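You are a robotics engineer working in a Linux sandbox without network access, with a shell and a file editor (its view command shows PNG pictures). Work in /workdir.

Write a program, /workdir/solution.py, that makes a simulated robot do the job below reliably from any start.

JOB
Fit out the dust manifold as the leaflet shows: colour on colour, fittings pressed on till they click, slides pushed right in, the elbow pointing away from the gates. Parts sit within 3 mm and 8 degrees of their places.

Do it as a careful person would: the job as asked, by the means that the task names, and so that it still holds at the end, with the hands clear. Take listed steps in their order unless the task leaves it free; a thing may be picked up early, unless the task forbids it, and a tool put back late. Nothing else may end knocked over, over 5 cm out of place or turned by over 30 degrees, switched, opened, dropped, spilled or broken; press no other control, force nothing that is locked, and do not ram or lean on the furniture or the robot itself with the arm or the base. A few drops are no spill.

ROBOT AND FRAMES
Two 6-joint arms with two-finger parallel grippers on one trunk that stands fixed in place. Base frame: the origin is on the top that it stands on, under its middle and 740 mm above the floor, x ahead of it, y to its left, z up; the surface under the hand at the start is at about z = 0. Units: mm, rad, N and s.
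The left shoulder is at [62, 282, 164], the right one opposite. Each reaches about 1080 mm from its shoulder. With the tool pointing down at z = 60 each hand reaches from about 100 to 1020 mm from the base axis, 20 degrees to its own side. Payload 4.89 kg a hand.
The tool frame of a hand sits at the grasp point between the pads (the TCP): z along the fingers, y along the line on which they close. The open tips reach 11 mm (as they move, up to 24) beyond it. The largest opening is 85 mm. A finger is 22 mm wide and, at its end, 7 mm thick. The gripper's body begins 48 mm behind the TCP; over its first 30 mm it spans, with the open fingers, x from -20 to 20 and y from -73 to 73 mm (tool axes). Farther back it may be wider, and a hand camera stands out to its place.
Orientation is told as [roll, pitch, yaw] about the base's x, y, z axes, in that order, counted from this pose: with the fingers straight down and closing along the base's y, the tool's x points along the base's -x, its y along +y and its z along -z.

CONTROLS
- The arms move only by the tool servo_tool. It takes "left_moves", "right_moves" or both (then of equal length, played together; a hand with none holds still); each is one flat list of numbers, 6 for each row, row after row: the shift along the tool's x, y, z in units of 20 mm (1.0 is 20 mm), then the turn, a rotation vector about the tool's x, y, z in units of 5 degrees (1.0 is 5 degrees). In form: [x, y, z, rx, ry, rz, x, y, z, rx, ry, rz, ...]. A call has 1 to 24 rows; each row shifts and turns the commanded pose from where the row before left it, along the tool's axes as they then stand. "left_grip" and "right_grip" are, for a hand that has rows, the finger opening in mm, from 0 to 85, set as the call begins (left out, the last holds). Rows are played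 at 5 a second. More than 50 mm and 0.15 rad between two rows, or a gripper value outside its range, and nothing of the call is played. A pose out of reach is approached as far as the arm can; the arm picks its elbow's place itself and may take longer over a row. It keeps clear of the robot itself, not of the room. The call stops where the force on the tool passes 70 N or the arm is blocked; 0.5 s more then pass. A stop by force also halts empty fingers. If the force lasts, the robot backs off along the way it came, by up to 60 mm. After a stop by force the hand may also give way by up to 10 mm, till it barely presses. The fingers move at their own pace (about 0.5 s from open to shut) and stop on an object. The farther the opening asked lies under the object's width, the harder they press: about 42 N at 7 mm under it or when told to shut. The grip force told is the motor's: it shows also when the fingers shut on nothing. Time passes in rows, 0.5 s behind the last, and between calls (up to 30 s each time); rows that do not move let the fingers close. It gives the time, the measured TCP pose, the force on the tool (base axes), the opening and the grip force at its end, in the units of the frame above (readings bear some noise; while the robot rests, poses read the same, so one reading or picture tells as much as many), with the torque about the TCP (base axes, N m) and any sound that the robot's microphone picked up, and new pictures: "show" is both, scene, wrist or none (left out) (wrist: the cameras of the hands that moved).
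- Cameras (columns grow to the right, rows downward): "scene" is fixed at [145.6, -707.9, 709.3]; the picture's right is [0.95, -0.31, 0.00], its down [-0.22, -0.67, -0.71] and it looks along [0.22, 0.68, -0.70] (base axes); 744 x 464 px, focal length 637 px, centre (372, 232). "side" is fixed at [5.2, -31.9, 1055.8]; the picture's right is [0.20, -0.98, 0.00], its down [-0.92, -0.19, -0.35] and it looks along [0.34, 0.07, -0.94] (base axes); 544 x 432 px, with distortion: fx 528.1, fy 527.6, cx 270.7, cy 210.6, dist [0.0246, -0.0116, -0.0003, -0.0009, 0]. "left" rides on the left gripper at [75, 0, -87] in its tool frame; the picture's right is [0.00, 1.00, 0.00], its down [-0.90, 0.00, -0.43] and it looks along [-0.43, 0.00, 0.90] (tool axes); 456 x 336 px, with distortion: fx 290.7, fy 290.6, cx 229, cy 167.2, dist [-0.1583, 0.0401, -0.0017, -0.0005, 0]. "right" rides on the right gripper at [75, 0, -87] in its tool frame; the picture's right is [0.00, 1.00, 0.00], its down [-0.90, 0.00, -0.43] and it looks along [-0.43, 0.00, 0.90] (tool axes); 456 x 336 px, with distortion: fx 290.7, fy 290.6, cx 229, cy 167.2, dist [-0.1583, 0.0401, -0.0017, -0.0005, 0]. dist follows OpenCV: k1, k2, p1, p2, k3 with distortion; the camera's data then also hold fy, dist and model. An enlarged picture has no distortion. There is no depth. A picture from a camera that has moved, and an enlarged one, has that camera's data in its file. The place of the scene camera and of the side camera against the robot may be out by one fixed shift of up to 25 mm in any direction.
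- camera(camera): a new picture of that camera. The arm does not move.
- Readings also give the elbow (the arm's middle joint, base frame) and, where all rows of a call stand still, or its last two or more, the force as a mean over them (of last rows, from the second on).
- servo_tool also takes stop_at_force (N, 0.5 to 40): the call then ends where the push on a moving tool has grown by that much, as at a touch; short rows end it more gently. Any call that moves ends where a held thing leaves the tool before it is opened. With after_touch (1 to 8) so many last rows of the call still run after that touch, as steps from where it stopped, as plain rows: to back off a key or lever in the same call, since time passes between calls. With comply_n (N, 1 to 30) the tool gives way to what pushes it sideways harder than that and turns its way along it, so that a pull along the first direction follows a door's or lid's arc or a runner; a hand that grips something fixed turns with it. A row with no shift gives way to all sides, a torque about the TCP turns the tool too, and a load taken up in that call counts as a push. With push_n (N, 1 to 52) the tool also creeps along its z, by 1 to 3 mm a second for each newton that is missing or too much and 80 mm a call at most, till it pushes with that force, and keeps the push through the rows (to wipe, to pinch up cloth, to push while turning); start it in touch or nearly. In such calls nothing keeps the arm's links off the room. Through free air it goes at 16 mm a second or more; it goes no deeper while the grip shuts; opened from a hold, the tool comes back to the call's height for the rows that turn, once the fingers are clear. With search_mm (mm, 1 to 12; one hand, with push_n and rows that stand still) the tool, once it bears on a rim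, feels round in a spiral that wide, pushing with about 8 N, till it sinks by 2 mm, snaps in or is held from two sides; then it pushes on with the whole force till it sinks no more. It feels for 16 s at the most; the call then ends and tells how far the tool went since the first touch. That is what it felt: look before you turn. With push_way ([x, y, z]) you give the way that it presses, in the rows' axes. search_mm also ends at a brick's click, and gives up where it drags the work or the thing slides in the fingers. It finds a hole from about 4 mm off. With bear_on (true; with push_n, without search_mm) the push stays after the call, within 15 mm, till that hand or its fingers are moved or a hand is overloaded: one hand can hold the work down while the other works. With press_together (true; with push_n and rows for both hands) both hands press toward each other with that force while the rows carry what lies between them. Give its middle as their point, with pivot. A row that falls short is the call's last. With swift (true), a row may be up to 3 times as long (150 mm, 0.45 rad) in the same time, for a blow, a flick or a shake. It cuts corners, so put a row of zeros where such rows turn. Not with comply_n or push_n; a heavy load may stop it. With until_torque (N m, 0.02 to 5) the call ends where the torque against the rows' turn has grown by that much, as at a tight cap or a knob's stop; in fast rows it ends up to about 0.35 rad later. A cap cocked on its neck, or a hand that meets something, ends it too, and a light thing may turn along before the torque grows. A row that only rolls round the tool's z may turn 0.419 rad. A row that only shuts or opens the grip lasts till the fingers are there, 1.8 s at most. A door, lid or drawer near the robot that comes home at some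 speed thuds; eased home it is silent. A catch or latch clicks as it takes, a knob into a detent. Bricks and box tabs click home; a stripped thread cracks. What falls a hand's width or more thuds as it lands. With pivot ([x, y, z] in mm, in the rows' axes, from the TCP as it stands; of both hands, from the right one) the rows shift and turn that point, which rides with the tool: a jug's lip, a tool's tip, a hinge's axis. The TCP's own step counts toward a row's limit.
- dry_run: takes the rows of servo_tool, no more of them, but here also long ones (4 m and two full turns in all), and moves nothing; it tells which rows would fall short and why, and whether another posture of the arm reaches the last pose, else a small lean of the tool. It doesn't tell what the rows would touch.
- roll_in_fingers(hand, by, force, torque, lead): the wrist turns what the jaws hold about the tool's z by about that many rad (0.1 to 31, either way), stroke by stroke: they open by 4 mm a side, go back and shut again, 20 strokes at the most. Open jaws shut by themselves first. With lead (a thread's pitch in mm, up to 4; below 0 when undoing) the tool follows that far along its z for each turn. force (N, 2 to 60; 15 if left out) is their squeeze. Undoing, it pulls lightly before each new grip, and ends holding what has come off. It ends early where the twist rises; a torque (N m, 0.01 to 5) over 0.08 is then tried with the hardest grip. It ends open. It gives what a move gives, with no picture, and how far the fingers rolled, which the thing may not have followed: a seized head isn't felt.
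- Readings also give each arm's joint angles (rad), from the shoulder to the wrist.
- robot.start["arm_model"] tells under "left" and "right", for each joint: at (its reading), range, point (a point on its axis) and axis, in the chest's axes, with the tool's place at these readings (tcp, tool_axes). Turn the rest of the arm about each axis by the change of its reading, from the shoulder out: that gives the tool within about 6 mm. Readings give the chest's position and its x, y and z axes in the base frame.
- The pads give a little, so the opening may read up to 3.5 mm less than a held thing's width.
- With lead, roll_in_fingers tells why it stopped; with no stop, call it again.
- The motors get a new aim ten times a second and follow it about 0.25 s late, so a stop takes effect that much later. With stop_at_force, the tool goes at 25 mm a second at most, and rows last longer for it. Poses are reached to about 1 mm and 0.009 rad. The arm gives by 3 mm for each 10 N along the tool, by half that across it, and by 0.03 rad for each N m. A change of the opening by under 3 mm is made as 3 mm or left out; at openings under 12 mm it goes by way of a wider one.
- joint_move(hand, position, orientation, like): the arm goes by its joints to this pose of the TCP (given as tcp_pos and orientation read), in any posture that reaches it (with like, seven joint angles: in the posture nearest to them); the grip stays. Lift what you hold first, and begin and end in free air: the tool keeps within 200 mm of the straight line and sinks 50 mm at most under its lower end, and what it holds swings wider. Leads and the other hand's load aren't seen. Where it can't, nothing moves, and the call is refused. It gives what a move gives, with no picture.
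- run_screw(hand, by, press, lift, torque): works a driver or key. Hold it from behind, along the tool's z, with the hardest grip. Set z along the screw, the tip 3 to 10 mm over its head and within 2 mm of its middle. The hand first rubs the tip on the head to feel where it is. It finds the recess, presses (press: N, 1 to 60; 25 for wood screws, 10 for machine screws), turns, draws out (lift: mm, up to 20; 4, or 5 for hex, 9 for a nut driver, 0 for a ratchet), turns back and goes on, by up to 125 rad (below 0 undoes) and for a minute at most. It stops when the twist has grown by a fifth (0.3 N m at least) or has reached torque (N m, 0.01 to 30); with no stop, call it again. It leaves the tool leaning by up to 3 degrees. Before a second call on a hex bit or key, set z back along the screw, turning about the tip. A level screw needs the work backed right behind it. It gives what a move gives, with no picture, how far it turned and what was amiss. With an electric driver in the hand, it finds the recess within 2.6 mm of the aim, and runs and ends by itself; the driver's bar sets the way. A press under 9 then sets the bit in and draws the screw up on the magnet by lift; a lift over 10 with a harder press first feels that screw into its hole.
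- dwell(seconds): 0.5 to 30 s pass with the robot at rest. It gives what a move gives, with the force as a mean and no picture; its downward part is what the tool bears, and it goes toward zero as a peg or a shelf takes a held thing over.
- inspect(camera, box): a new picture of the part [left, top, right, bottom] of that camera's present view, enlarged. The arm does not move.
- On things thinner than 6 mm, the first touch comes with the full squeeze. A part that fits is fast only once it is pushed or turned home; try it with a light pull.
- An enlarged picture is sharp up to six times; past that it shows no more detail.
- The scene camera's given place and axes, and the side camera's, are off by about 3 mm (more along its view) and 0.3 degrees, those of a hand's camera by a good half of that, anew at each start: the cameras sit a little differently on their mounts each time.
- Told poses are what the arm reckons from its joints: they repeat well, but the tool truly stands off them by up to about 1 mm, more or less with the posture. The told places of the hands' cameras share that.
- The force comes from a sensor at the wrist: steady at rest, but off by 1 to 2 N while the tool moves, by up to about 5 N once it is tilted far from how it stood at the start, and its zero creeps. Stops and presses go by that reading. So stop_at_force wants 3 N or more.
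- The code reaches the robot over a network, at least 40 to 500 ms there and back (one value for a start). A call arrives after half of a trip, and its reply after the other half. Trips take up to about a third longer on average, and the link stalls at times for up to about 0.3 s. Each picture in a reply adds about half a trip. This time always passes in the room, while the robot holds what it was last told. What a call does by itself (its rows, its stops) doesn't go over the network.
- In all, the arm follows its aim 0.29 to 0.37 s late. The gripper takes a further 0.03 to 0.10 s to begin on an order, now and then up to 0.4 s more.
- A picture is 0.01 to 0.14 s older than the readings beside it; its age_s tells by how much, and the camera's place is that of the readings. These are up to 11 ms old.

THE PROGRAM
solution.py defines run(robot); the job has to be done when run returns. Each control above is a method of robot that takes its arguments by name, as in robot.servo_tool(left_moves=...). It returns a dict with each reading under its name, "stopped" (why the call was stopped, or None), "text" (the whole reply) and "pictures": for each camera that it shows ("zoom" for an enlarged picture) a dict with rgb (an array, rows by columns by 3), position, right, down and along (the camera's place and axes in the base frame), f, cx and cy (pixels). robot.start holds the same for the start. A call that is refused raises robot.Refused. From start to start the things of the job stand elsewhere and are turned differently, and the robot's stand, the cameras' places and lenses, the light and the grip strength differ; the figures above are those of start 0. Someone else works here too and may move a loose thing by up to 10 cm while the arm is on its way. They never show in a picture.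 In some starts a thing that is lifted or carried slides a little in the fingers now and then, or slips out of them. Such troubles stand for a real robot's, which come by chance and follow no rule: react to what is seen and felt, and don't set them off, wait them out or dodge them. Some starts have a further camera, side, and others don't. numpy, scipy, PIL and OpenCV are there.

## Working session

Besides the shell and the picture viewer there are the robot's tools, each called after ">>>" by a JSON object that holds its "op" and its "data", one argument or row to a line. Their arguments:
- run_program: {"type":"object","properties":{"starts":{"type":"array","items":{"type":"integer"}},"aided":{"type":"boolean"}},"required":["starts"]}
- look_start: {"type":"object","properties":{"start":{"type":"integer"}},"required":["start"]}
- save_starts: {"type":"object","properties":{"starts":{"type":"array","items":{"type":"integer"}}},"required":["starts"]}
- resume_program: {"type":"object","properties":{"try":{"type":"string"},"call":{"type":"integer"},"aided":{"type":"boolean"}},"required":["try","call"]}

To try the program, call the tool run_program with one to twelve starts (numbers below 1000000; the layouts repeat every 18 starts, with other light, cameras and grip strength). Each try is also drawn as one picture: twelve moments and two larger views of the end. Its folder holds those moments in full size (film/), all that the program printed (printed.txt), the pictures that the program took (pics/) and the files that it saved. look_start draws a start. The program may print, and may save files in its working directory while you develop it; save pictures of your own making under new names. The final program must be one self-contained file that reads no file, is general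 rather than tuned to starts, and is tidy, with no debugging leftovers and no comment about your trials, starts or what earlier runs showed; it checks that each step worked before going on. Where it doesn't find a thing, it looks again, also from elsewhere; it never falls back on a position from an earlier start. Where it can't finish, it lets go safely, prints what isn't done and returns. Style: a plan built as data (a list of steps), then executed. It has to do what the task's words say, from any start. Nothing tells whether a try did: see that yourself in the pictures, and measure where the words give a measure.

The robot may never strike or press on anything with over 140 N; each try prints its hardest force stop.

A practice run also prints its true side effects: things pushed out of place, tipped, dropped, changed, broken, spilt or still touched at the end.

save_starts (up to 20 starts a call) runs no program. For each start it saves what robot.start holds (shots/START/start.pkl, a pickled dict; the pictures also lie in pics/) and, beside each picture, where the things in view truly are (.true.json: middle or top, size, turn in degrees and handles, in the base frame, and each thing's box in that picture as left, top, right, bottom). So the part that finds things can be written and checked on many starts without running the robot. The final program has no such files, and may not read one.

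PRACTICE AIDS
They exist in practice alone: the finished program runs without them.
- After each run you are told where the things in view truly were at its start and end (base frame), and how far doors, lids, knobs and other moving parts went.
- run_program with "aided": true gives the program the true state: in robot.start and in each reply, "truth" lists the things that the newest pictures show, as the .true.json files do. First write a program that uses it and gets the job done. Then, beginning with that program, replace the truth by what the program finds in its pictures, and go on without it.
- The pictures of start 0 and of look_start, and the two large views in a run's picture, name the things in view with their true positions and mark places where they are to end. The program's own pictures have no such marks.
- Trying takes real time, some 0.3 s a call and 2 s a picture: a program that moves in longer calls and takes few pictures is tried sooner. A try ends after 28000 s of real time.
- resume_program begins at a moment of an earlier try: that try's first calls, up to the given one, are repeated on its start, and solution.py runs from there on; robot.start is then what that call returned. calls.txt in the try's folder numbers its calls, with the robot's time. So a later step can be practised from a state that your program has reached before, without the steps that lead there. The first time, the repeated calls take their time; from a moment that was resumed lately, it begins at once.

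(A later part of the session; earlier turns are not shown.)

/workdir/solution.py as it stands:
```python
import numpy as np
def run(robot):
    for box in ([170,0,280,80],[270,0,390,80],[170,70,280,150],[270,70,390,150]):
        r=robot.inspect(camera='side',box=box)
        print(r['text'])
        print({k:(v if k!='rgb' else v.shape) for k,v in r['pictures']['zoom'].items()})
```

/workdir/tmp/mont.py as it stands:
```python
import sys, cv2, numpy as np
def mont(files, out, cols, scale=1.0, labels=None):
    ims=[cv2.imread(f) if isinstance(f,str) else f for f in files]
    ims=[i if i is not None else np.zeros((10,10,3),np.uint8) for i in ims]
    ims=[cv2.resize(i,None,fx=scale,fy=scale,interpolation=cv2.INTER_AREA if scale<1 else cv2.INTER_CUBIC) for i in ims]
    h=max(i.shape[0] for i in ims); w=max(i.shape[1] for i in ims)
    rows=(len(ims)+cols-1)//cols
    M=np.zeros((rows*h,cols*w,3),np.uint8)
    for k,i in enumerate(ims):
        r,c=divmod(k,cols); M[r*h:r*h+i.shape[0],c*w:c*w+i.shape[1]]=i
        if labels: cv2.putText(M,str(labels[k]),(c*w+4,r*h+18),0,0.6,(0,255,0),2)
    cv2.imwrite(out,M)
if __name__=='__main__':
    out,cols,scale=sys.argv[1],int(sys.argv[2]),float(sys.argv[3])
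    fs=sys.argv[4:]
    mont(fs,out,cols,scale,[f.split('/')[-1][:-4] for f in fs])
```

View /workdir/tmp/a.png

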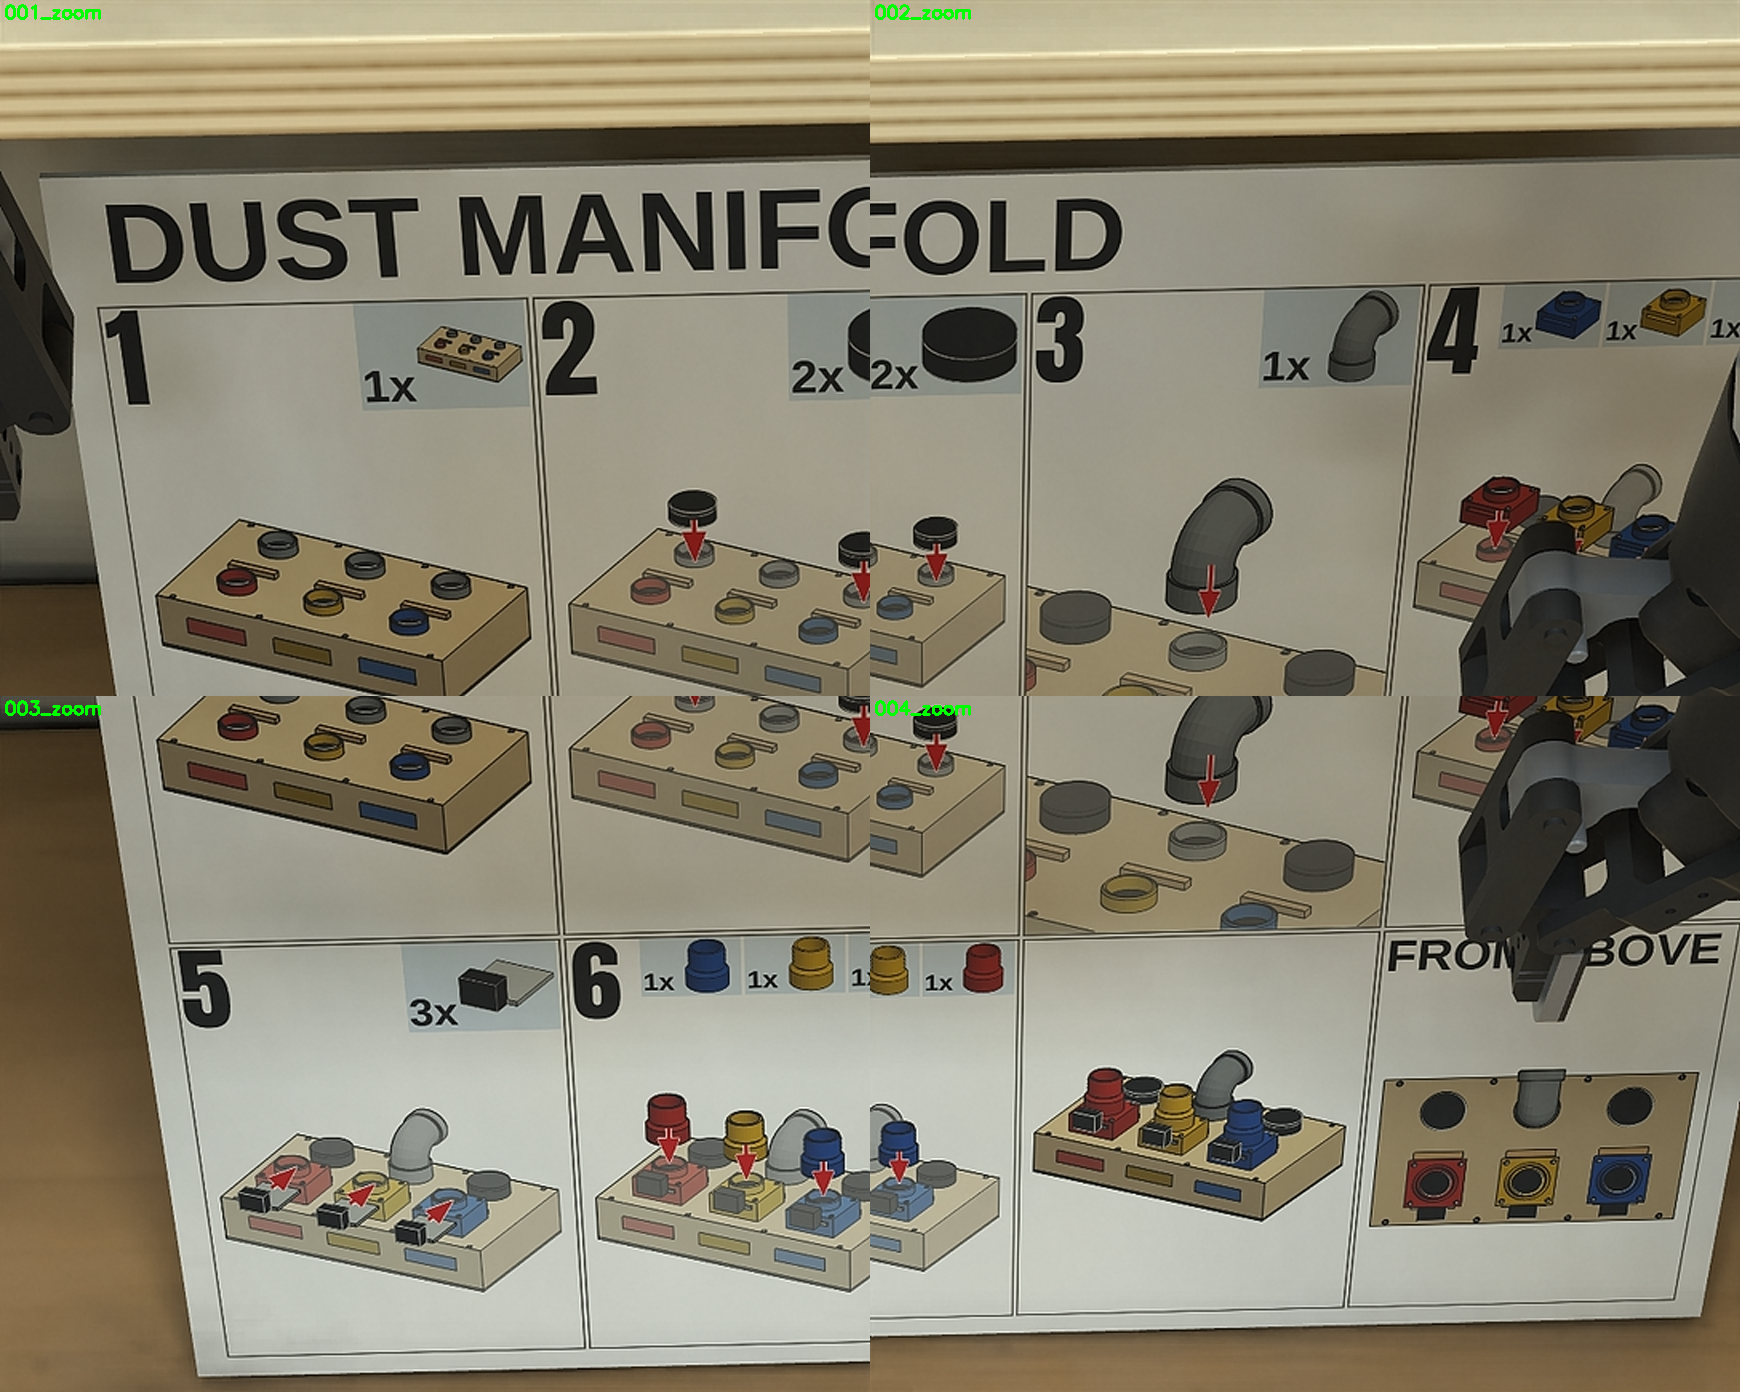

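```bash
cd /workdir; mkdir -p dev
cat > dev/xlib.py <<'E'
import numpy as np, time, json
from scipy.spatial.transform import Rotation as Rot
R0=np.diag([-1.,1,-1]); M=np.diag([1.,-1,1])
def rv(v): return Rot.from_rotvec(v).as_matrix()
def Rz(a): return rv([0,0,a])
def Ry(a): return rv([0,a,0])
def Rx(a): return rv([a,0,0])
def fk(h,q):
    q0,q1,q2,q3,q4,q5=q
    A=Rz(-q0); p=np.array([60,420,164.])+A@[0,-134,0]
    p=p+A@Ry(q1)@[0,0,425]+A@Ry(q1+q2)@[0,0,392]
    B=A@Ry(q1+q2-q3); p=p+B@[100,0,0]
    R=B@Rx(q4-np.pi/2)@Rz(q5)@R0
    p=p+R@[0,0,242]
    return (p,R) if h=='left' else (M@p,M@R@M)
def ik(h,p,R):
    p=np.array(p,float)
    if h=='right': p,R=M@p,M@R@M
    w=p-242*R[:,2]-[60,420,164]
    r=np.hypot(w[0],w[1])
    if r<134: return None
    a=np.arctan2(w[1],w[0])+np.arcsin(134/r)
    N=Rz(-a)@R@R0; w=Rz(-a)@w
    z=N[:,2]
    b=np.arctan2(z[0],z[2]); c=-np.arcsin(z[1])
    K=(Ry(b)@Rx(c)).T@N; q5=np.arctan2(K[1,0],K[0,0])
    w=w-Ry(b)@[100,0,0]; d=np.hypot(w[0],w[2])
    cs=(d*d-425**2-392**2)/(2*425*392)
    if abs(cs)>1: return None
    q2=np.arccos(cs); q1=np.arctan2(w[0],w[2])-np.arctan2(392*np.sin(q2),425+392*cs)
    return np.array([-a,q1,q2,q1+q2-b,c+np.pi/2,q5])
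def down(yaw=0,tilt=0):
    return Rz(np.radians(yaw))@Ry(np.radians(tilt))@R0
class X:
    def __init__(s,robot):
        s.r=robot; s.last=dict(robot.start)
    def call(s,name,**k):
        t=time.time(); r=getattr(s.r,name)(**k); s.dt=time.time()-t
        s.last.update(r); return r
    def pose(s,h):
        return np.array(s.last[h+'_tcp_pos']),Rot.from_euler('xyz',s.last[h+'_orientation']).as_matrix()@R0
    def q(s,h): return np.delete(s.last[h+'_joint angles'],2)
    def rows(s,poses):
        out=[]
        for (p,R),(p2,R2) in zip(poses,poses[1:]):
            out.append(list(R.T@(p2-p)/20)+list(np.degrees(Rot.from_matrix(R.T@R2).as_rotvec())/5))
        return out
    def play(s,h,rows,grip=None,**k):
        for i in range(0,len(rows),24):
            kk=dict(k); kk[h+'_moves']=[float(v) for r in rows[i:i+24] for v in r]
            if grip is not None: kk[h+'_grip']=grip
            r=s.call('servo_tool',**kk)
            if r['stopped']: print('STOPPED',r['stopped']); break
        return r
    def line(s,h,p2,R2=None,step=40,hold=0,**k):
        p,R=s.pose(h); R2=R if R2 is None else R2; p2=np.array(p2,float)
        w=Rot.from_matrix(R.T@R2).as_rotvec()
        n=int(max(1,np.ceil(np.linalg.norm(p2-p)/step),np.ceil(np.linalg.norm(w)/0.14)))
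        return s.play(h,s.rows([(p+(p2-p)*t,R@rv(w*t)) for t in np.linspace(0,1,n+1)])+[[0]*6]*hold,**k)
    def jgo(s,h,q2,**k):
        q=s.q(h); n=1
        while True:
            P=[fk(h,q+(np.array(q2)-q)*t) for t in np.linspace(0,1,n+1)]
            rows=np.array(s.rows(P))
            if np.linalg.norm(rows[:,:3],axis=1).max()*20<48 and np.radians(np.linalg.norm(rows[:,3:],axis=1).max()*5)<0.145: break
            n+=1
        return s.play(h,list(rows),**k)
    def go(s,h,p,R,**k):
        q=ik(h,p,R); assert q is not None,(h,p)
        return s.jgo(h,q,**k)
    def grip(s,h,g): return s.play(h,[[0]*6],grip=g)
    def view(s,h,target,yaw,dist,tilt=0):
        R=down(yaw,tilt); al=R@[-0.432,0,0.902]
        return s.go(h,np.array(target)-al*dist-R@[75,0,-87],R)
    def zoom(s,h,target,rad):
        p,R=s.pose(h); c=p+R@[75,0,-87]; d=np.array(target)-c
        al,dn,rt=R@[-0.432,0,0.902],R@[-0.902,0,-0.432],R[:,1]
        x,y=d@rt/(d@al),d@dn/(d@al); k=1-0.158*(x*x+y*y)
        u,v=229+290.7*x*k,167+290.7*y*k; w=290.7*rad/(d@al)
        box=[max(0,u-w*1.357),max(0,v-w),min(456,u+w*1.357),min(336,v+w)]
        return s.call('inspect',camera=h,box=[int(round(b)) for b in box])
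    def brief(s,h,r,tag=''):
        print(tag,'t',r['t'],'pos',r[h+'_tcp_pos'],'ori',r[h+'_orientation'],'F',r[h+'_wrist_force'],'T',r[h+'_torque'],'gap',r[h+'_finger_gap'],r[h+'_grip_force'],'|',r['stopped'],'|',[l for l in r['text'].split('\n') if not l.startswith(('left_','right_','chest','t:'))])
E
cat > dev/e1.py <<'E'
def run(robot):
    x=X(robot)
    for h in ('left','right'):
        print(x.q(h),ik(h,*x.pose(h)),fk(h,x.q(h))[0],x.pose(h)[0])
    r=x.line('right',[350,-250,260]); print(r['text']); print(x.dt, r.keys())
    r=x.go('right',[330,-560,300],down(-20)); x.brief('right',r); print(x.dt)
    r=x.line('left',[380,250,300]); x.brief('left',r)
    # gate, four sides
    for yaw in (0,90,165,-90):
        r=x.view('left',[285,225,29],yaw,230,-20); x.brief('left',r); print(x.dt)
        r=x.zoom('left',[285,225,29],45); print(x.dt,r['text'],r['pictures']['zoom']['rgb'].shape)
        if yaw==165: x.view('left',[285,225,29],30,260,-10)
    r=x.view('left',[285,225,29],0,230,25.6); x.zoom('left',[285,225,29],45)
    r=x.view('left',[371,342,34],-60,230,-25); x.zoom('left',[371,342,34],45)
    r=x.view('left',[371,342,34],-60,230,20); x.zoom('left',[371,342,34],45)
    r=x.view('left',[261,-15,74],-90,330,10); x.call('camera',camera='left'); x.zoom('left',[261,-15,74],130); x.zoom('left',[230,70,74],45)
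    r=x.view('left',[261,-15,74],-40,260,-20); x.zoom('left',[261,-15,74],130); x.zoom('left',[230,70,74],30)
    x.go('left',[330,560,300],down(20))
    for yaw,tilt in ((0,20),(90,-20),(-90,-20)):
        r=x.view('right',[361,-260,29],yaw,240,tilt); x.brief('right',r); x.zoom('right',[361,-260,29],45)
        x.zoom('right',[263,-339,18],35)
    for yaw,tilt in ((0,20),(90,-20),(160,-20),(0,10),(-90,-20)):
        r=x.view('right',[358,-406,27],yaw,240,tilt); x.brief('right',r); x.zoom('right',[358,-406,27],48)
E
cat dev/xlib.py dev/e1.py > solution.py
```

```text
(no output)
```

>>> {"op": "run_program", "data": {
  "starts": [1]
}}

```text
start 1: the program ran to its end; ended at 87 s after 46 calls; force stops 0; side effects: none; picture: runs/004_start1/film.png
truly, at the start (base frame, mm): manifold base middle [261.0, -15.0, 37.0], turned -86.0 degrees; gate slide middle [186.0, -238.0, 29.0], turned -97.0 degrees; gate slide middle [274.0, -249.0, 29.0], turned -97.0 degrees; gate slide middle [361.0, -260.0, 29.0], turned -97.0 degrees; red blast gate middle [285.0, 225.0, 29.0], turned -94.0 degrees; red hose cuff middle [371.0, 342.0, 34.0], turned 79.0 degrees; yellow blast gate middle [394.0, 215.0, 29.0], turned 102.0 degrees; yellow hose cuff middle [107.0, 285.0, 25.0], turned 20.0 degrees; blue blast gate middle [163.0, 212.0, 29.0], turned 41.0 degrees; blue hose cuff middle [279.0, 359.0, 34.0], turned -13.0 degrees; outlet elbow middle [358.0, -406.0, 27.0], turned -62.0 degrees; blanking cap middle [200.0, -306.0, 18.0], turned -108.0 degrees; blanking cap middle [263.0, -339.0, 18.0], turned -97.0 degrees; leaflet middle [542.0, -13.0, 133.0], turned -90.0 degrees; slide board middle [269.0, -294.0, 9.0], turned -97.0 degrees;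 gate board middle [288.0, 270.0, 5.0], turned -94.0 degrees
truly, at the end (base frame, mm): manifold base middle [261.0, -15.0, 37.0], turned -86.0 degrees; gate slide middle [186.0, -238.0, 29.0], turned -97.0 degrees; gate slide middle [274.0, -249.0, 29.0], turned -97.0 degrees; gate slide middle [361.0, -260.0, 29.0], turned -97.0 degrees; red blast gate middle [285.0, 225.0, 29.0], turned -94.0 degrees; red hose cuff middle [371.0, 342.0, 34.0], turned 79.0 degrees; yellow blast gate middle [394.0, 215.0, 29.0], turned 102.0 degrees; yellow hose cuff middle [107.0, 285.0, 25.0], turned 20.0 degrees; blue blast gate middle [163.0, 212.0, 29.0], turned 41.0 degrees; blue hose cuff middle [279.0, 359.0, 34.0], turned -13.0 degrees; outlet elbow middle [358.0, -406.0, 27.0], turned -62.0 degrees; blanking cap middle [200.0, -306.0, 18.0], turned -108.0 degrees; blanking cap middle [263.0, -339.0, 18.0], turned -97.0 degrees; slide board middle [269.0, -294.0, 9.0], turned -97.0 degrees; leaflet middle [542.0, -13.0, 133.0], turned -90.0 degrees; gate board middle [288.0, 270.0, 5.0], turned -94.0 degrees
 T [-0.05, 0.05, 0.03] gap 85.3 0.1 | None | ["left joints allow a turn about the tool's z of: [5.236, -0.698]"]
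4.38489842414856
1.8344333171844482 2.85 times; it has an f, cx and cy of its own (334, 456, 3)
 t 14.7 pos [343.6, 206.1, 133.9] ori [0.011, -0.335, 2.78] F [0.4, -0.4, 0.5] T [0.01, 0.03, -0.03] gap 85.3 0.1 | None | ['left hand out of reach, approached as far as the arm can: row 10 (row 10: joint 6 at its end (1 is at the shoulder); short by 5.0 mm and 0.087 rad)', "left joints allow a turn about the tool's z of: [6.109, 0.0]"]
3.2986316680908203
1.1184980869293213 2.87 times; it has an f, cx and cy of its own (334, 456, 3)
 t 23.3 pos [285.3, 289.0, 133.7] ori [-0.003, -0.349, -1.569] F [0.7, -0.5, -1.2] T [0.02, 0.09, -0.04] gap 85.3 0.1 | None | ["left joints allow a turn about the tool's z of: [1.047, -5.061]"]
4.247639894485474
0.9248306751251221 2.88 times; it has an f, cx and cy of its own (334, 456, 3)
 t 47.9 pos [379.5, -260.7, 159.3] ori [-0.009, 0.351, -0.009] F [-0.3, 0.0, -0.4] T [0.0, -0.02, -0.01] gap 85.3 0.0 | None | ["right joints allow a turn about the tool's z of: [2.967, -2.967]"]
 t 52.1 pos [360.7, -331.1, 140.8] ori [-0.002, -0.354, 1.573] F [-1.4, -0.3, 0.5] T [0.02, -0.16, -0.05] gap 85.3 0.0 | None | ["right joints allow a turn about the tool's z of: [5.061, -0.873]"]
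 t 58.8 pos [361.2, -188.8, 140.8] ori [-0.004, -0.352, -1.572] F [0.1, -0.9, -0.3] T [0.12, 0.01, 0.0] gap 85.3 0.0 | None | ["right joints allow a turn about the tool's z of: [0.873, -5.061]"]
 t 63.1 pos [375.7, -406.5, 158.3] ori [0.002, 0.346, 0.002] F [0.1, 1.0, -0.8] T [-0.13, 0.05, 0.04] gap 85.3 0.1 | None | ["right joints allow a turn about the tool's z of: [3.316, -2.618]"]
 t 66.9 pos [357.2, -477.4, 138.8] ori [0.002, -0.349, 1.564] F [-0.9, 0.4, 0.8] T [-0.12, -0.1, -0.03] gap 85.3 0.1 | None | ["right joints allow a turn about the tool's z of: [5.411, -0.524]"]
 t 76.3 pos [423.9, -431.7, 138.9] ori [-0.014, -0.351, 2.827] F [-0.3, 0.6, -0.1] T [-0.09, -0.03, 0.01] gap 85.3 0.1 | None | ["right joints allow a turn about the tool's z of: [0.0, -6.109]"]
 t 82.5 pos [352.7, -405.7, 159.1] ori [0.004, 0.178, 0.004] F [-0.4, -0.1, 0.3] T [0.01, -0.05, -0.02] gap 85.3 0.1 | None | ["right joints allow a turn about the tool's z of: [3.316, -2.618]"]
 t 86.2 pos [358.2, -335.1, 139.6] ori [0.007, -0.351, -1.574] F [1.0, -0.3, -0.7] T [0.03, 0.13, -0.05] gap 85.3 0.0 | None | ["right joints allow a turn about the tool's z of: [1.222, -4.712]"]
```

```bash
cd /workdir; head -c 1800 runs/004_start1/printed.txt; ls runs/004_start1/pics/*png | wc -l; python3 tmp/mont.py tmp/a.png 4 1.05 $(ls runs/004_start1/pics/*png | tail -n +5 | head -12);  python3 tmp/mont.py tmp/b.png 4 1.05 $(ls runs/004_start1/pics/*png | tail -n +17)
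```

```text
[ 0.082 -0.079  1.794  1.716  1.567  0.077] [ 0.08034691 -0.07909867  1.79454072  1.71574715  1.56680798  0.07634752] [502.0545974  248.29647909 289.44421169] [502.1 249.  289.2]
[ 0.26  -0.122  1.944  1.822  1.571  0.26 ] [ 0.2604911  -0.12168279  1.94531076  1.82362796  1.57079633  0.2604911 ] [ 439.15480793 -180.52727823  246.40162286] [ 439.  -180.3  245.8]
t: 1.5
left_tcp_pos: [502.1, 248.9, 289.2]
left_orientation: [-0.004, 0.0, -0.004]
left_wrist_force: [0.1, -0.2, 0.0]
left_torque: [0.03, 0.02, 0.0]
left_finger_gap: 85.3
left_grip_force: 0.2
left_joint angles: [0.08, -0.079, 0.0, 1.794, 1.716, 1.567, 0.077]
left_elbow: [26.1, 416.2, 588.0]
right_tcp_pos: [349.8, -250.2, 260.0]
right_orientation: [0.002, -0.002, 0.0]
right_wrist_force: [-0.3, 0.0, -0.5]
right_torque: [0.01, -0.03, 0.0]
right_finger_gap: 85.3
right_grip_force: 0.1
right_joint angles: [0.119, -0.442, 0.0, 2.131, 1.691, 1.569, 0.117]
right_elbow: [-121.9, -435.0, 547.9]
right joints allow a turn about the tool's z of: [2.793, -3.142]
chest position: [-0.0, -0.1, 164.1]
chest axes: [[1.0, -0.0001, 0.0], [0.0001, 1.0, 0.0], [0.0, 0.0, 1.0]]
2.0176751613616943 dict_keys(['stopped', 'text', 't', 'left_tcp_pos', 'left_orientation', 'left_wrist_force', 'left_torque', 'left_finger_gap', 'left_grip_force', 'left_joint angles', 'left_elbow', 'right_tcp_pos', 'right_orientation', 'right_wrist_force', 'right_torque', 'right_finger_gap', 'right_grip_force', 'right_joint angles', 'right_elbow', "right joints allow a turn about the tool's z of", 'chest position', 'chest axes', 'pictures'])
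 t 4.0 pos [329.5, -559.9, 301.0] ori [0.003, -0.004, -0.347] F [-0.2, -0.4, 0.2] T [0.04, -0.02, 0.01] gap 85.3 0.1 | None | ["right joints allow a turn about the tool's z of: [3.491, -2.443]"]
3.272108793258667
 t 5.7 pos [3727
```

View /workdir/tmp/a.png

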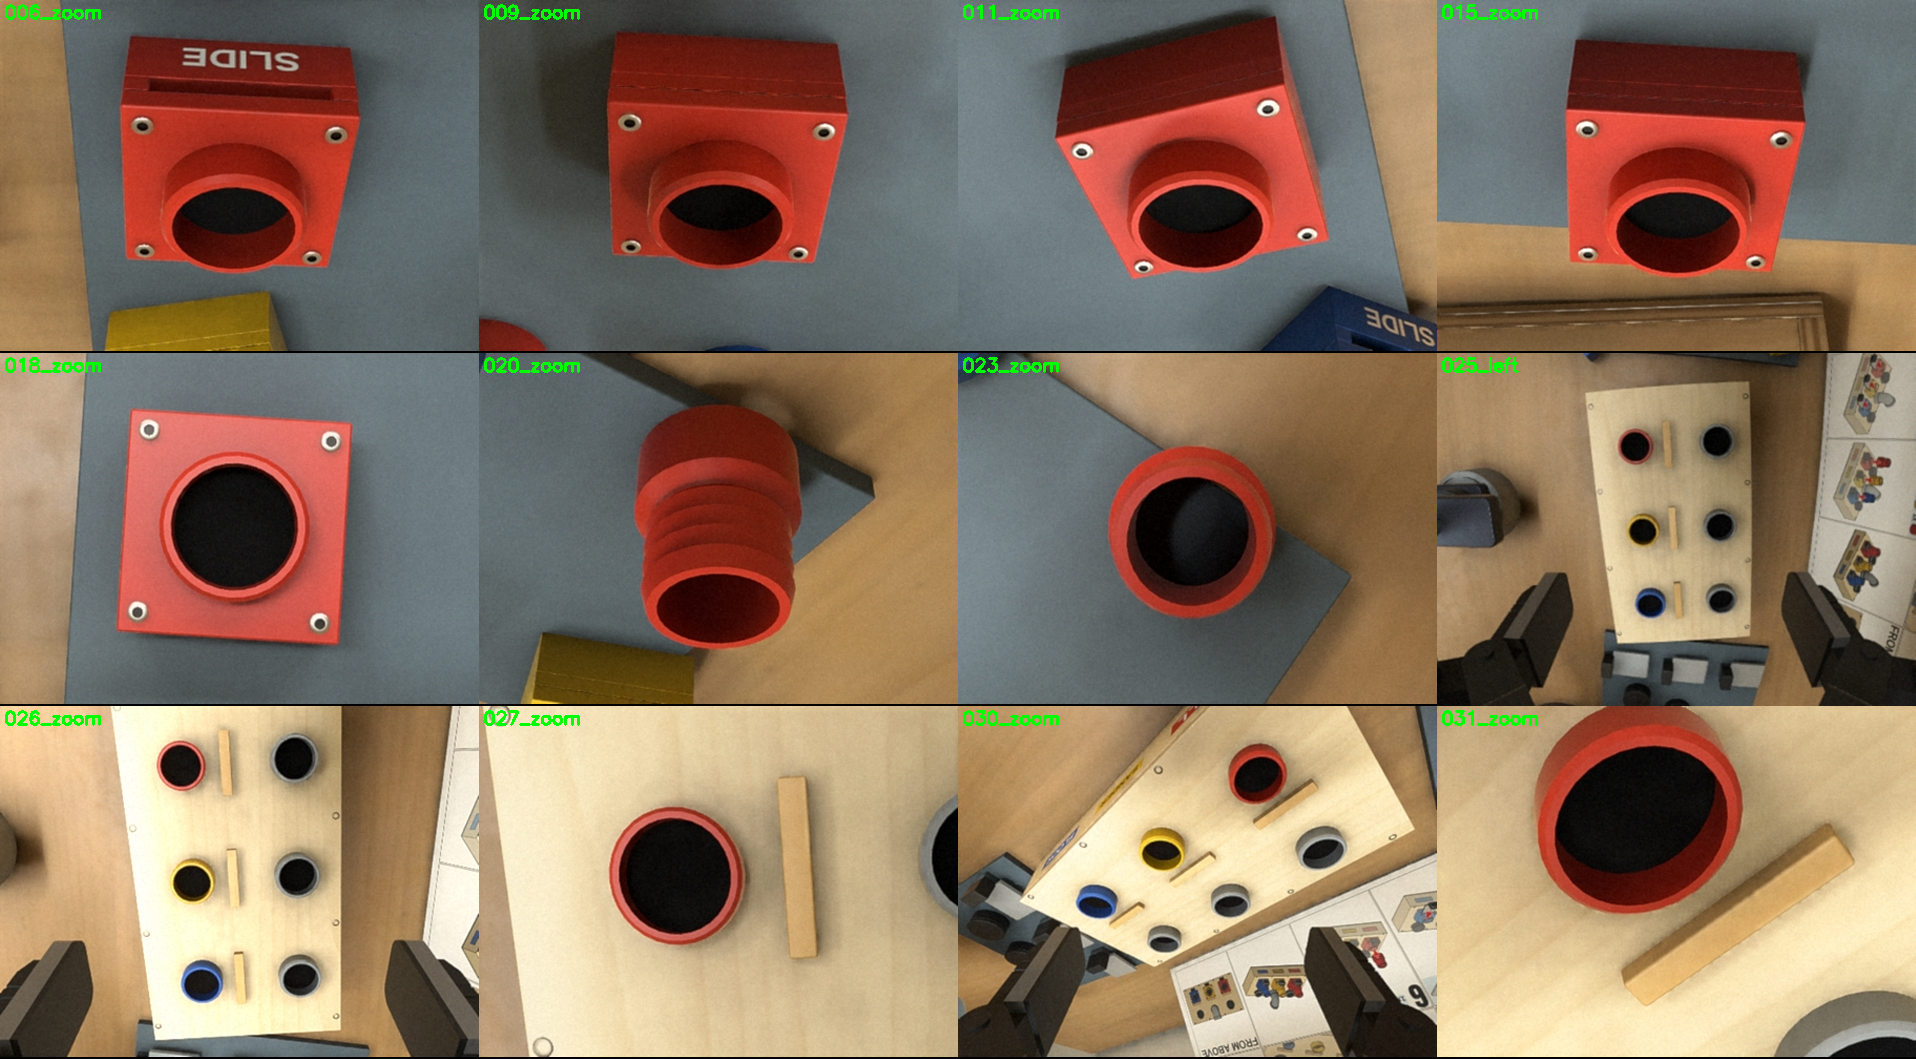

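View /workdir/tmp/b.png

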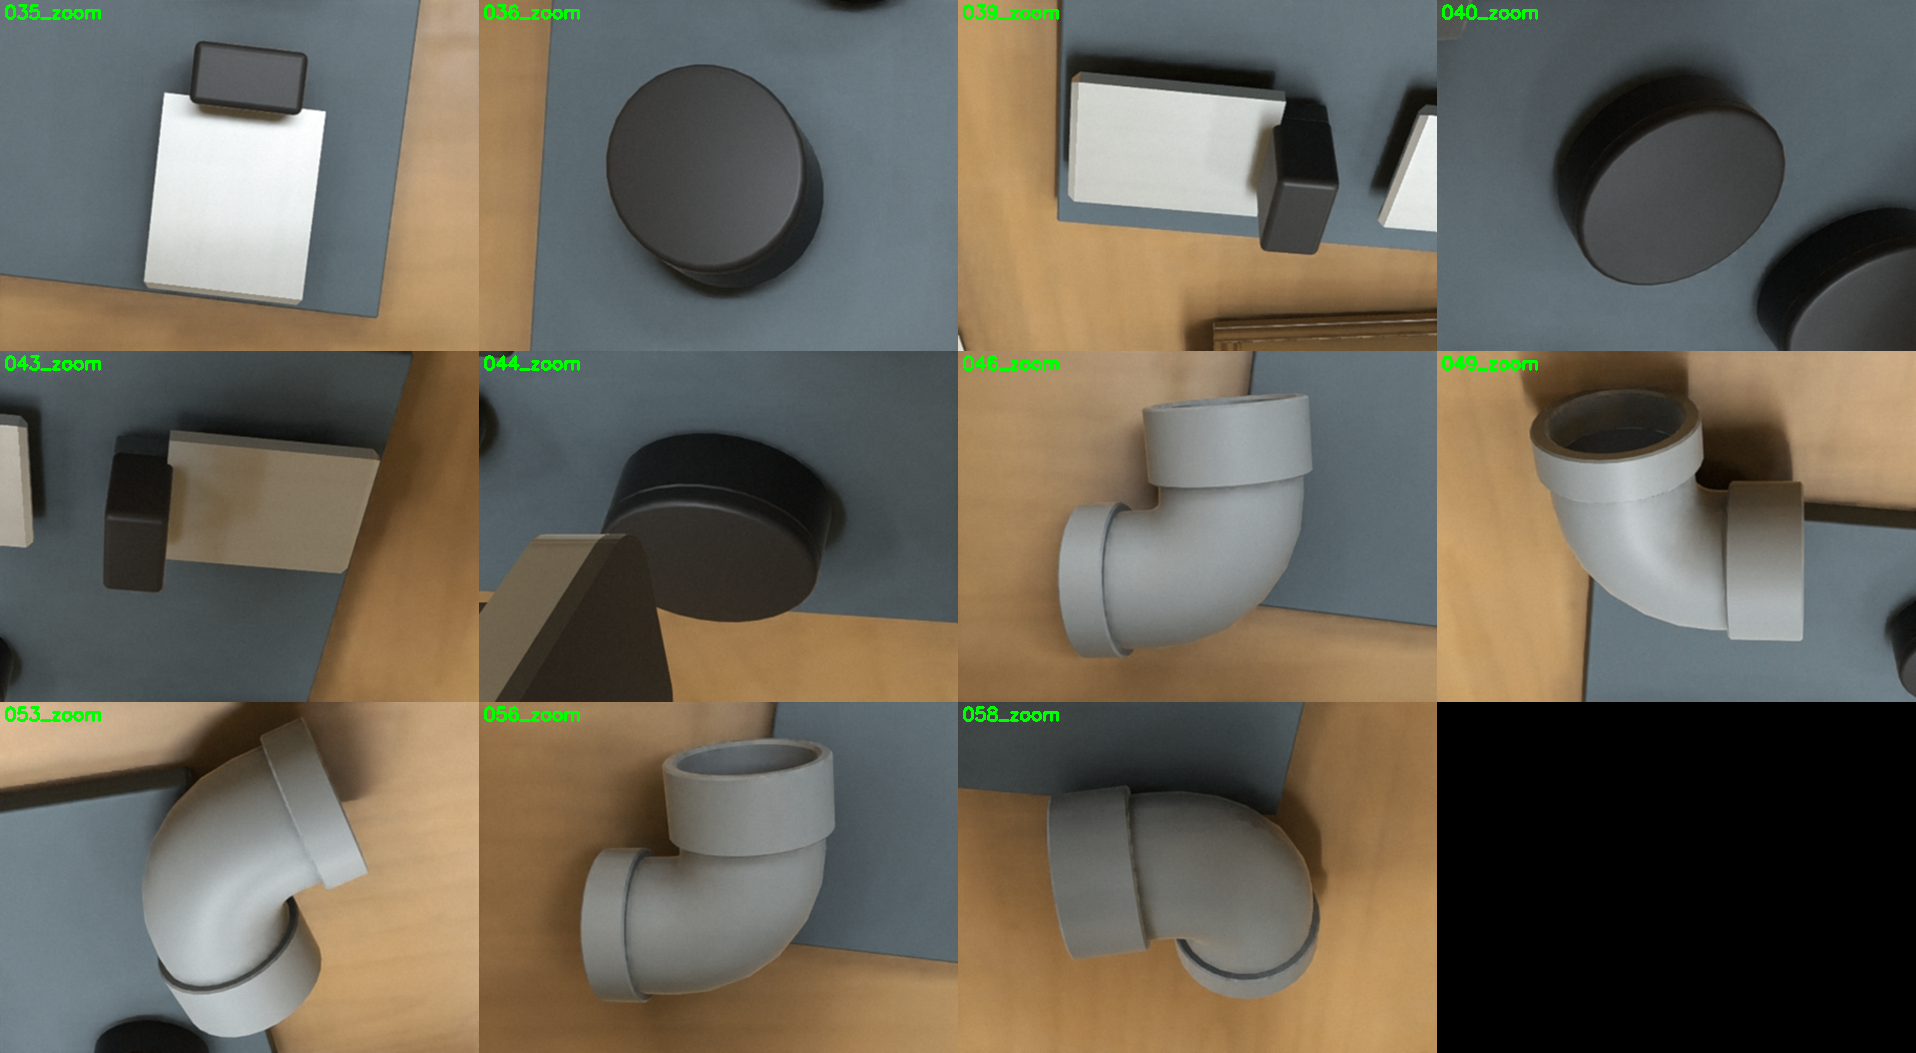

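```bash
cd /workdir; cat > dev/e2.py <<'E'
import sys
def run(robot):
    sys.stdout=open('log.txt','w',buffering=1)
    x=X(robot); t0=time.time()
    def aim(h,cam,target,right):
        al=np.array(target,float)-cam; al/=np.linalg.norm(al); rt=np.array(right,float); rt-=al*(al@rt); rt/=np.linalg.norm(rt); dn=np.cross(al,rt)
        R=np.stack([rt,dn,al],1)@np.array([[0,1,0],[-0.902,0,-0.432],[-0.432,0,0.902]])
        r=x.go(h,np.array(cam)-R@[75,0,-87],R); x.brief(h,r)
    x.line('right',[330,-140,260]); x.line('left',[400,330,300])
    T=np.array([330,-140,260.])
    aim('left',[330,200,330],[330,-140,330],[-1,0,0])
    x.call('inspect',camera='left',box=[60,40,398,296])
    x.go('right',T,down(90)); x.call('inspect',camera='left',box=[60,40,398,296])
    x.go('right',T,down(-90)); x.call('inspect',camera='left',box=[60,40,398,296])
    for g in (85,60,44,26,0):
        x.brief('right',x.grip('right',g)); x.zoom('left',T+[0,0,35],72); x.call('camera',camera='right')
    x.go('right',T,down(0)); x.grip('right',44); x.zoom('left',T+[0,0,35],72)
    x.go('right',[330,-560,300],down(-20),grip=85)
    aim('left',[330,250,330],[0,0,200],[-0.6,0.8,0]); x.call('camera',camera='left')
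    aim('left',[330,330,330],[600,-100,400],[-0.8,-0.5,0]); x.call('camera',camera='left')
    x.go('left',[330,560,300],down(20))
    x.call('camera',camera='scene'); x.call('camera',camera='side')
    print(time.time()-t0,t0)
E
sed -i 's/\[-1,0,0\])$/[-1,0,0])/' dev/e2.py
python3 - <<'E'
import sys; sys.path.insert(0,'dev')
from xlib import *
for cam,target,right in (([330,200,330],[330,-140,330],[1,0,0]),([330,200,330],[330,-140,330],[-1,0,0]),([330,250,330],[0,0,200],[-0.6,0.8,0]),([330,250,330],[0,0,200],[0.6,-0.8,0]),([330,330,330],[600,-100,400],[-0.8,-0.5,0]),([330,330,330],[600,-100,400],[0.8,0.5,0])):
    al=np.array(target,float)-cam; al/=np.linalg.norm(al); rt=np.array(right,float); rt-=al*(al@rt); rt/=np.linalg.norm(rt); dn=np.cross(al,rt)
    R=np.stack([rt,dn,al],1)@np.array([[0,1,0],[-0.902,0,-0.432],[-0.432,0,0.902]])
    p=np.array(cam)-R@[75,0,-87]
    print(p.round(),R[:,2].round(2),(p-242*R[:,2]).round(),ik('left',p,R))
E
```

```text
[330.  89. 360.] [ 0.   -0.9  -0.43] [330. 307. 465.] [-0.08074255 -0.5673695   2.24344532  1.50923692  0.45317542 -1.75598259]
[330.  89. 300.] [ 0.   -0.9   0.43] [330. 307. 195.] [-0.08074255  0.40606243  2.22724655 -0.34144478  0.45317542 -1.38561007]
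[253. 192. 268.] [-0.79 -0.6   0.14] [444. 336. 234.] [-0.13274179  0.1954413   2.06193665  0.52331612  1.0614924  -0.08153198]
[238. 181. 325.] [-0.58 -0.44 -0.68] [379. 288. 491.] [-0.0052806  -0.358615    1.94545404  0.87834449  1.11639115 -2.67015259]
[391. 233. 315.] [ 0.44 -0.71  0.55] [283. 405. 182.] [-0.57303432  0.38750991  2.44697136 -0.2886409   0.58359684 -1.54832245]
[386. 240. 375.] [ 0.51 -0.81 -0.3 ] [264. 436. 449.] [-0.79240363 -0.83411617  2.25774159  0.8008085   0.38429854 -2.2296611 ]
```

```bash
cd /workdir; sed -i 's/\[330,-140,330\],\[-1,0,0\]/[330,-140,330],[1,0,0]/; s/\[-0.6,0.8,0\]/[0.6,-0.8,0]/; s/\[-0.8,-0.5,0\]/[0.8,0.5,0]/' dev/e2.py; cat dev/xlib.py dev/e2.py > solution.py
```

```text
(no output)
```

>>> {"op": "run_program", "data": {
  "starts": [1,4]
}}

```text
start 1: the program ran to its end; ended at 47 s after 34 calls; force stops 0; side effects: none; picture: runs/005_start1/film.png
truly, at the start (base frame, mm): manifold base middle [261.0, -15.0, 37.0], turned -86.0 degrees; gate slide middle [186.0, -238.0, 29.0], turned -97.0 degrees; gate slide middle [274.0, -249.0, 29.0], turned -97.0 degrees; gate slide middle [361.0, -260.0, 29.0], turned -97.0 degrees; red blast gate middle [285.0, 225.0, 29.0], turned -94.0 degrees; red hose cuff middle [371.0, 342.0, 34.0], turned 79.0 degrees; yellow blast gate middle [394.0, 215.0, 29.0], turned 102.0 degrees; yellow hose cuff middle [107.0, 285.0, 25.0], turned 20.0 degrees; blue blast gate middle [163.0, 212.0, 29.0], turned 41.0 degrees; blue hose cuff middle [279.0, 359.0, 34.0], turned -13.0 degrees; outlet elbow middle [358.0, -406.0, 27.0], turned -62.0 degrees; blanking cap middle [200.0, -306.0, 18.0], turned -108.0 degrees; blanking cap middle [263.0, -339.0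, 18.0], turned -97.0 degrees; leaflet middle [542.0, -13.0, 133.0], turned -90.0 degrees; slide board middle [269.0, -294.0, 9.0], turned -97.0 degrees; gate board middle [288.0, 270.0, 5.0], turned -94.0 degrees
truly, at the end (base frame, mm): manifold base middle [261.0, -15.0, 37.0], turned -86.0 degrees; gate slide middle [186.0, -238.0, 29.0], turned -97.0 degrees; gate slide middle [274.0, -249.0, 29.0], turned -97.0 degrees; gate slide middle [361.0, -260.0, 29.0], turned -97.0 degrees; red blast gate middle [285.0, 225.0, 29.0], turned -94.0 degrees; red hose cuff middle [371.0, 342.0, 34.0], turned 79.0 degrees; yellow blast gate middle [394.0, 215.0, 29.0], turned 102.0 degrees; blue blast gate middle [163.0, 212.0, 29.0], turned 41.0 degrees; blue hose cuff middle [279.0, 359.0, 34.0], turned -13.0 degrees; outlet elbow middle [358.0, -406.0, 27.0], turned -62.0 degrees; blanking cap middle [200.0, -306.0, 18.0], turned -108.0 degrees; blanking cap middle [263.0, -339.0, 18.0], turned -97.0 degrees; slide board middle [269.0, -294.0, 9.0], turned -97.0 degrees; gate board middle [288.0, 270.0, 5.0], turned -94.0 degrees

start 4: the program ran to its end; ended at 36 s after 34 calls; force stops 0; side effects: none; picture: runs/005_start4/film.png
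truly, at the start (base frame, mm): manifold base middle [342.0, -64.0, 37.0], turned -12.0 degrees; gate slide middle [295.0, -257.0, 29.0], turned -96.0 degrees; gate slide middle [383.0, -267.0, 29.0], turned -96.0 degrees; gate slide middle [470.0, -277.0, 29.0], turned -96.0 degrees; red blast gate middle [379.0, 161.0, 25.0], turned 11.0 degrees; red hose cuff middle [490.0, 378.0, 29.0], turned 52.0 degrees; yellow blast gate middle [463.0, 225.0, 29.0], turned -90.0 degrees; yellow hose cuff middle [201.0, 336.0, 25.0], turned -89.0 degrees; blue blast gate middle [283.0, 216.0, 29.0], turned 31.0 degrees; blue hose cuff middle [375.0, 315.0, 34.0], turned -90.0 degrees; outlet elbow middle [475.0, -387.0, 30.0], turned -161.0 degrees; blanking cap middle [286.0, -347.0, 18.0], turned -96.0 degrees; blanking cap middle [384.0, -349.0, 18.0], turned -47.0 degrees; gate board middle [375.0, 270.0, 5.0], turned -90.0 degrees; leaflet middle [640.0, -59.0, 133.0], turned -90.0 degrees; slide board middle [378.0, -312.0, 9.0], turned -96.0 degrees
truly, at the end (base frame, mm): manifold base middle [342.0, -64.0, 37.0], turned -12.0 degrees; gate slide middle [295.0, -257.0, 29.0], turned -96.0 degrees; gate slide middle [383.0, -267.0, 29.0], turned -96.0 degrees; gate slide middle [470.0, -277.0, 29.0], turned -96.0 degrees; red blast gate middle [379.0, 161.0, 25.0], turned 11.0 degrees; red hose cuff middle [490.0, 378.0, 29.0], turned 52.0 degrees; yellow blast gate middle [463.0, 225.0, 29.0], turned -90.0 degrees; yellow hose cuff middle [201.0, 336.0, 25.0], turned -89.0 degrees; blue blast gate middle [283.0, 216.0, 29.0], turned 31.0 degrees; blue hose cuff middle [375.0, 315.0, 34.0], turned -90.0 degrees; outlet elbow middle [475.0, -387.0, 30.0], turned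 -161.0 degrees; blanking cap middle [286.0, -347.0, 18.0], turned -96.0 degrees; blanking cap middle [384.0, -349.0, 18.0], turned -47.0 degrees; slide board middle [378.0, -312.0, 9.0], turned -96.0 degrees; gate board middle [375.0, 270.0, 5.0], turned -90.0 degrees
```

```bash
cd /workdir; ls runs; cat runs/005*/log.txt | cut -c1-220; tail -1 runs/006*/log.txt
```

```text
002_start1
003_start1
004_start1
005_start1
005_start4
 t 6.9 pos [332.4, 90.1, 361.3] ori [-0.007, -1.119, -1.562] F [0.4, 1.2, -3.6] T [-0.48, 0.04, -0.05] gap 85.3 0.1 | None | ["left joints allow a turn about the tool's z of: [1.222, -4.712]"]
 t 17.6 pos [330.1, -139.1, 260.8] ori [0.003, 0.0, -1.569] F [-0.3, 0.0, 0.2] T [-0.01, -0.03, 0.01] gap 85.3 0.1 | None | ["right joints allow a turn about the tool's z of: [0.873, -5.061]"]
 t 19.7 pos [330.1, -139.1, 260.8] ori [0.003, 0.0, -1.569] F [-0.3, 0.0, -0.2] T [0.0, -0.02, 0.01] gap 60.1 0.0 | None | ["right joints allow a turn about the tool's z of: [0.873, -5.061]"]
 t 21.8 pos [330.0, -139.1, 260.7] ori [0.003, 0.0, -1.569] F [-0.1, -0.1, 0.2] T [0.01, -0.01, 0.01] gap 44.1 0.0 | None | ["right joints allow a turn about the tool's z of: [0.873, -5.061]"]
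 t 23.9 pos [330.0, -139.1, 260.7] ori [0.003, 0.0, -1.571] F [-0.2, 0.1, 0.2] T [-0.01, -0.02, 0.01] gap 26.0 0.0 | None | ["right joints allow a turn about the tool's z of: [0.873, -5.061]"]
 t 26.0 pos [330.0, -139.1, 260.7] ori [0.003, 0.002, -1.571] F [-0.2, 0.2, 0.0] T [-0.03, -0.01, 0.01] gap 0.0 28.9 | None | ["right joints allow a turn about the tool's z of: [0.873, -5.061]"]
 t 37.6 pos [238.7, 180.3, 325.9] ori [0.016, -0.817, -2.503] F [1.1, 0.5, -2.1] T [-0.17, 0.29, -0.05] gap 85.3 0.0 | None | ["left joints allow a turn about the tool's z of: [0.349, -5.585]"]
 t 41.1 pos [386.6, 240.1, 374.1] ori [-0.019, -1.26, -0.996] F [-0.3, -0.3, -3.0] T [-0.28, -0.24, 0.11] gap 85.3 0.1 | None | ["left joints allow a turn about the tool's z of: [0.873, -5.236]"]
60.06519174575806 1798275046.494136
STOPPED stopped in row 4 (right hand): the arm was blocked (hand on something outside); the commanded pose is now the measured one
 t 7.9 pos [329.8, 88.9, 360.0] ori [0.012, -1.119, -1.579] F [-0.8, 0.1, 0.5] T [0.03, 0.04, 0.12] gap 85.2 0.0 | None | ["left joints allow a turn about the tool's z of: [1.222, -4.712]", 'hardest press of base, trunk 
STOPPED stopped in row 3 (right hand): the arm was blocked; the commanded pose is now the measured one
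STOPPED stopped in row 3 (right hand): the arm was blocked (hand on something outside); the commanded pose is now the measured one
 t 13.3 pos [486.1, -288.3, 323.8] ori [0.0, -0.011, -0.018] F [0.5, 0.5, -0.1] T [-0.07, 0.09, -0.01] gap 85.2 0.1 | None | ["right joints allow a turn about the tool's z of: [2.967, -2.967]", 'hardest press of base, tr
 t 14.8 pos [486.1, -288.3, 323.8] ori [0.0, -0.011, -0.018] F [0.3, 0.9, 0.1] T [-0.12, 0.05, -0.01] gap 60.0 0.0 | None | ["right joints allow a turn about the tool's z of: [2.967, -2.967]", 'hardest press of base, tru
 t 16.4 pos [486.1, -288.3, 323.7] ori [0.0, -0.011, -0.018] F [0.0, 0.8, -0.2] T [-0.12, 0.02, -0.01] gap 43.9 0.0 | None | ["right joints allow a turn about the tool's z of: [2.967, -2.967]", 'hardest press of base, tr
 t 17.9 pos [486.1, -288.3, 323.7] ori [0.0, -0.011, -0.018] F [0.3, 0.8, 0.0] T [-0.11, 0.05, -0.01] gap 25.9 0.1 | None | ["right joints allow a turn about the tool's z of: [2.967, -2.967]", 'hardest press of base, tru
 t 19.5 pos [486.1, -288.3, 323.6] ori [0.0, -0.011, -0.018] F [0.1, 0.6, 0.1] T [-0.09, 0.02, -0.01] gap 0.0 32.4 | None | ["right joints allow a turn about the tool's z of: [2.967, -2.967]", 'hardest press of base, tru
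STOPPED stopped in row 3 (right hand): the arm was blocked; the commanded pose is now the measured one
 t 28.2 pos [238.3, 181.0, 326.5] ori [0.01, -0.822, -2.499] F [-0.5, -0.7, 0.3] T [0.1, -0.04, 0.0] gap 85.2 0.2 | None | ["left joints allow a turn about the tool's z of: [0.349, -5.585]", 'hardest press of base, trunk
 t 31.4 pos [386.5, 240.0, 375.0] ori [0.008, -1.257, -1.017] F [-0.6, 0.1, 0.7] T [0.04, 0.13, 0.06] gap 85.2 0.0 | None | ["left joints allow a turn about the tool's z of: [0.873, -5.236]", 'hardest press of base, trun
51.038965463638306 1798275047.3095138tail: cannot open 'runs/006*/log.txt' for reading: No such file or directory
```

```bash
cd /workdir; sed -n 2p runs/005_start4/log.txt | cut -c200-; ls runs/005_start1/pics/*png | tail -n +5 | xargs -n1 basename | tr '\n' ' '; python3 tmp/mont.py tmp/a.png 4 1.05 $(ls runs/005_start1/pics/*png | tail -n +5 | head -16)
```

```text
press of base, trunk or arm so far: 77 N', 'stops so far: 1']
005_zoom.png 007_zoom.png 010_zoom.png 012_zoom.png 013_right.png 015_zoom.png 016_right.png 019_zoom.png 020_right.png 022_zoom.png 023_right.png 025_zoom.png 026_right.png 030_zoom.png 034_left.png 037_left.png 039_scene.png 040_side.png 
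```

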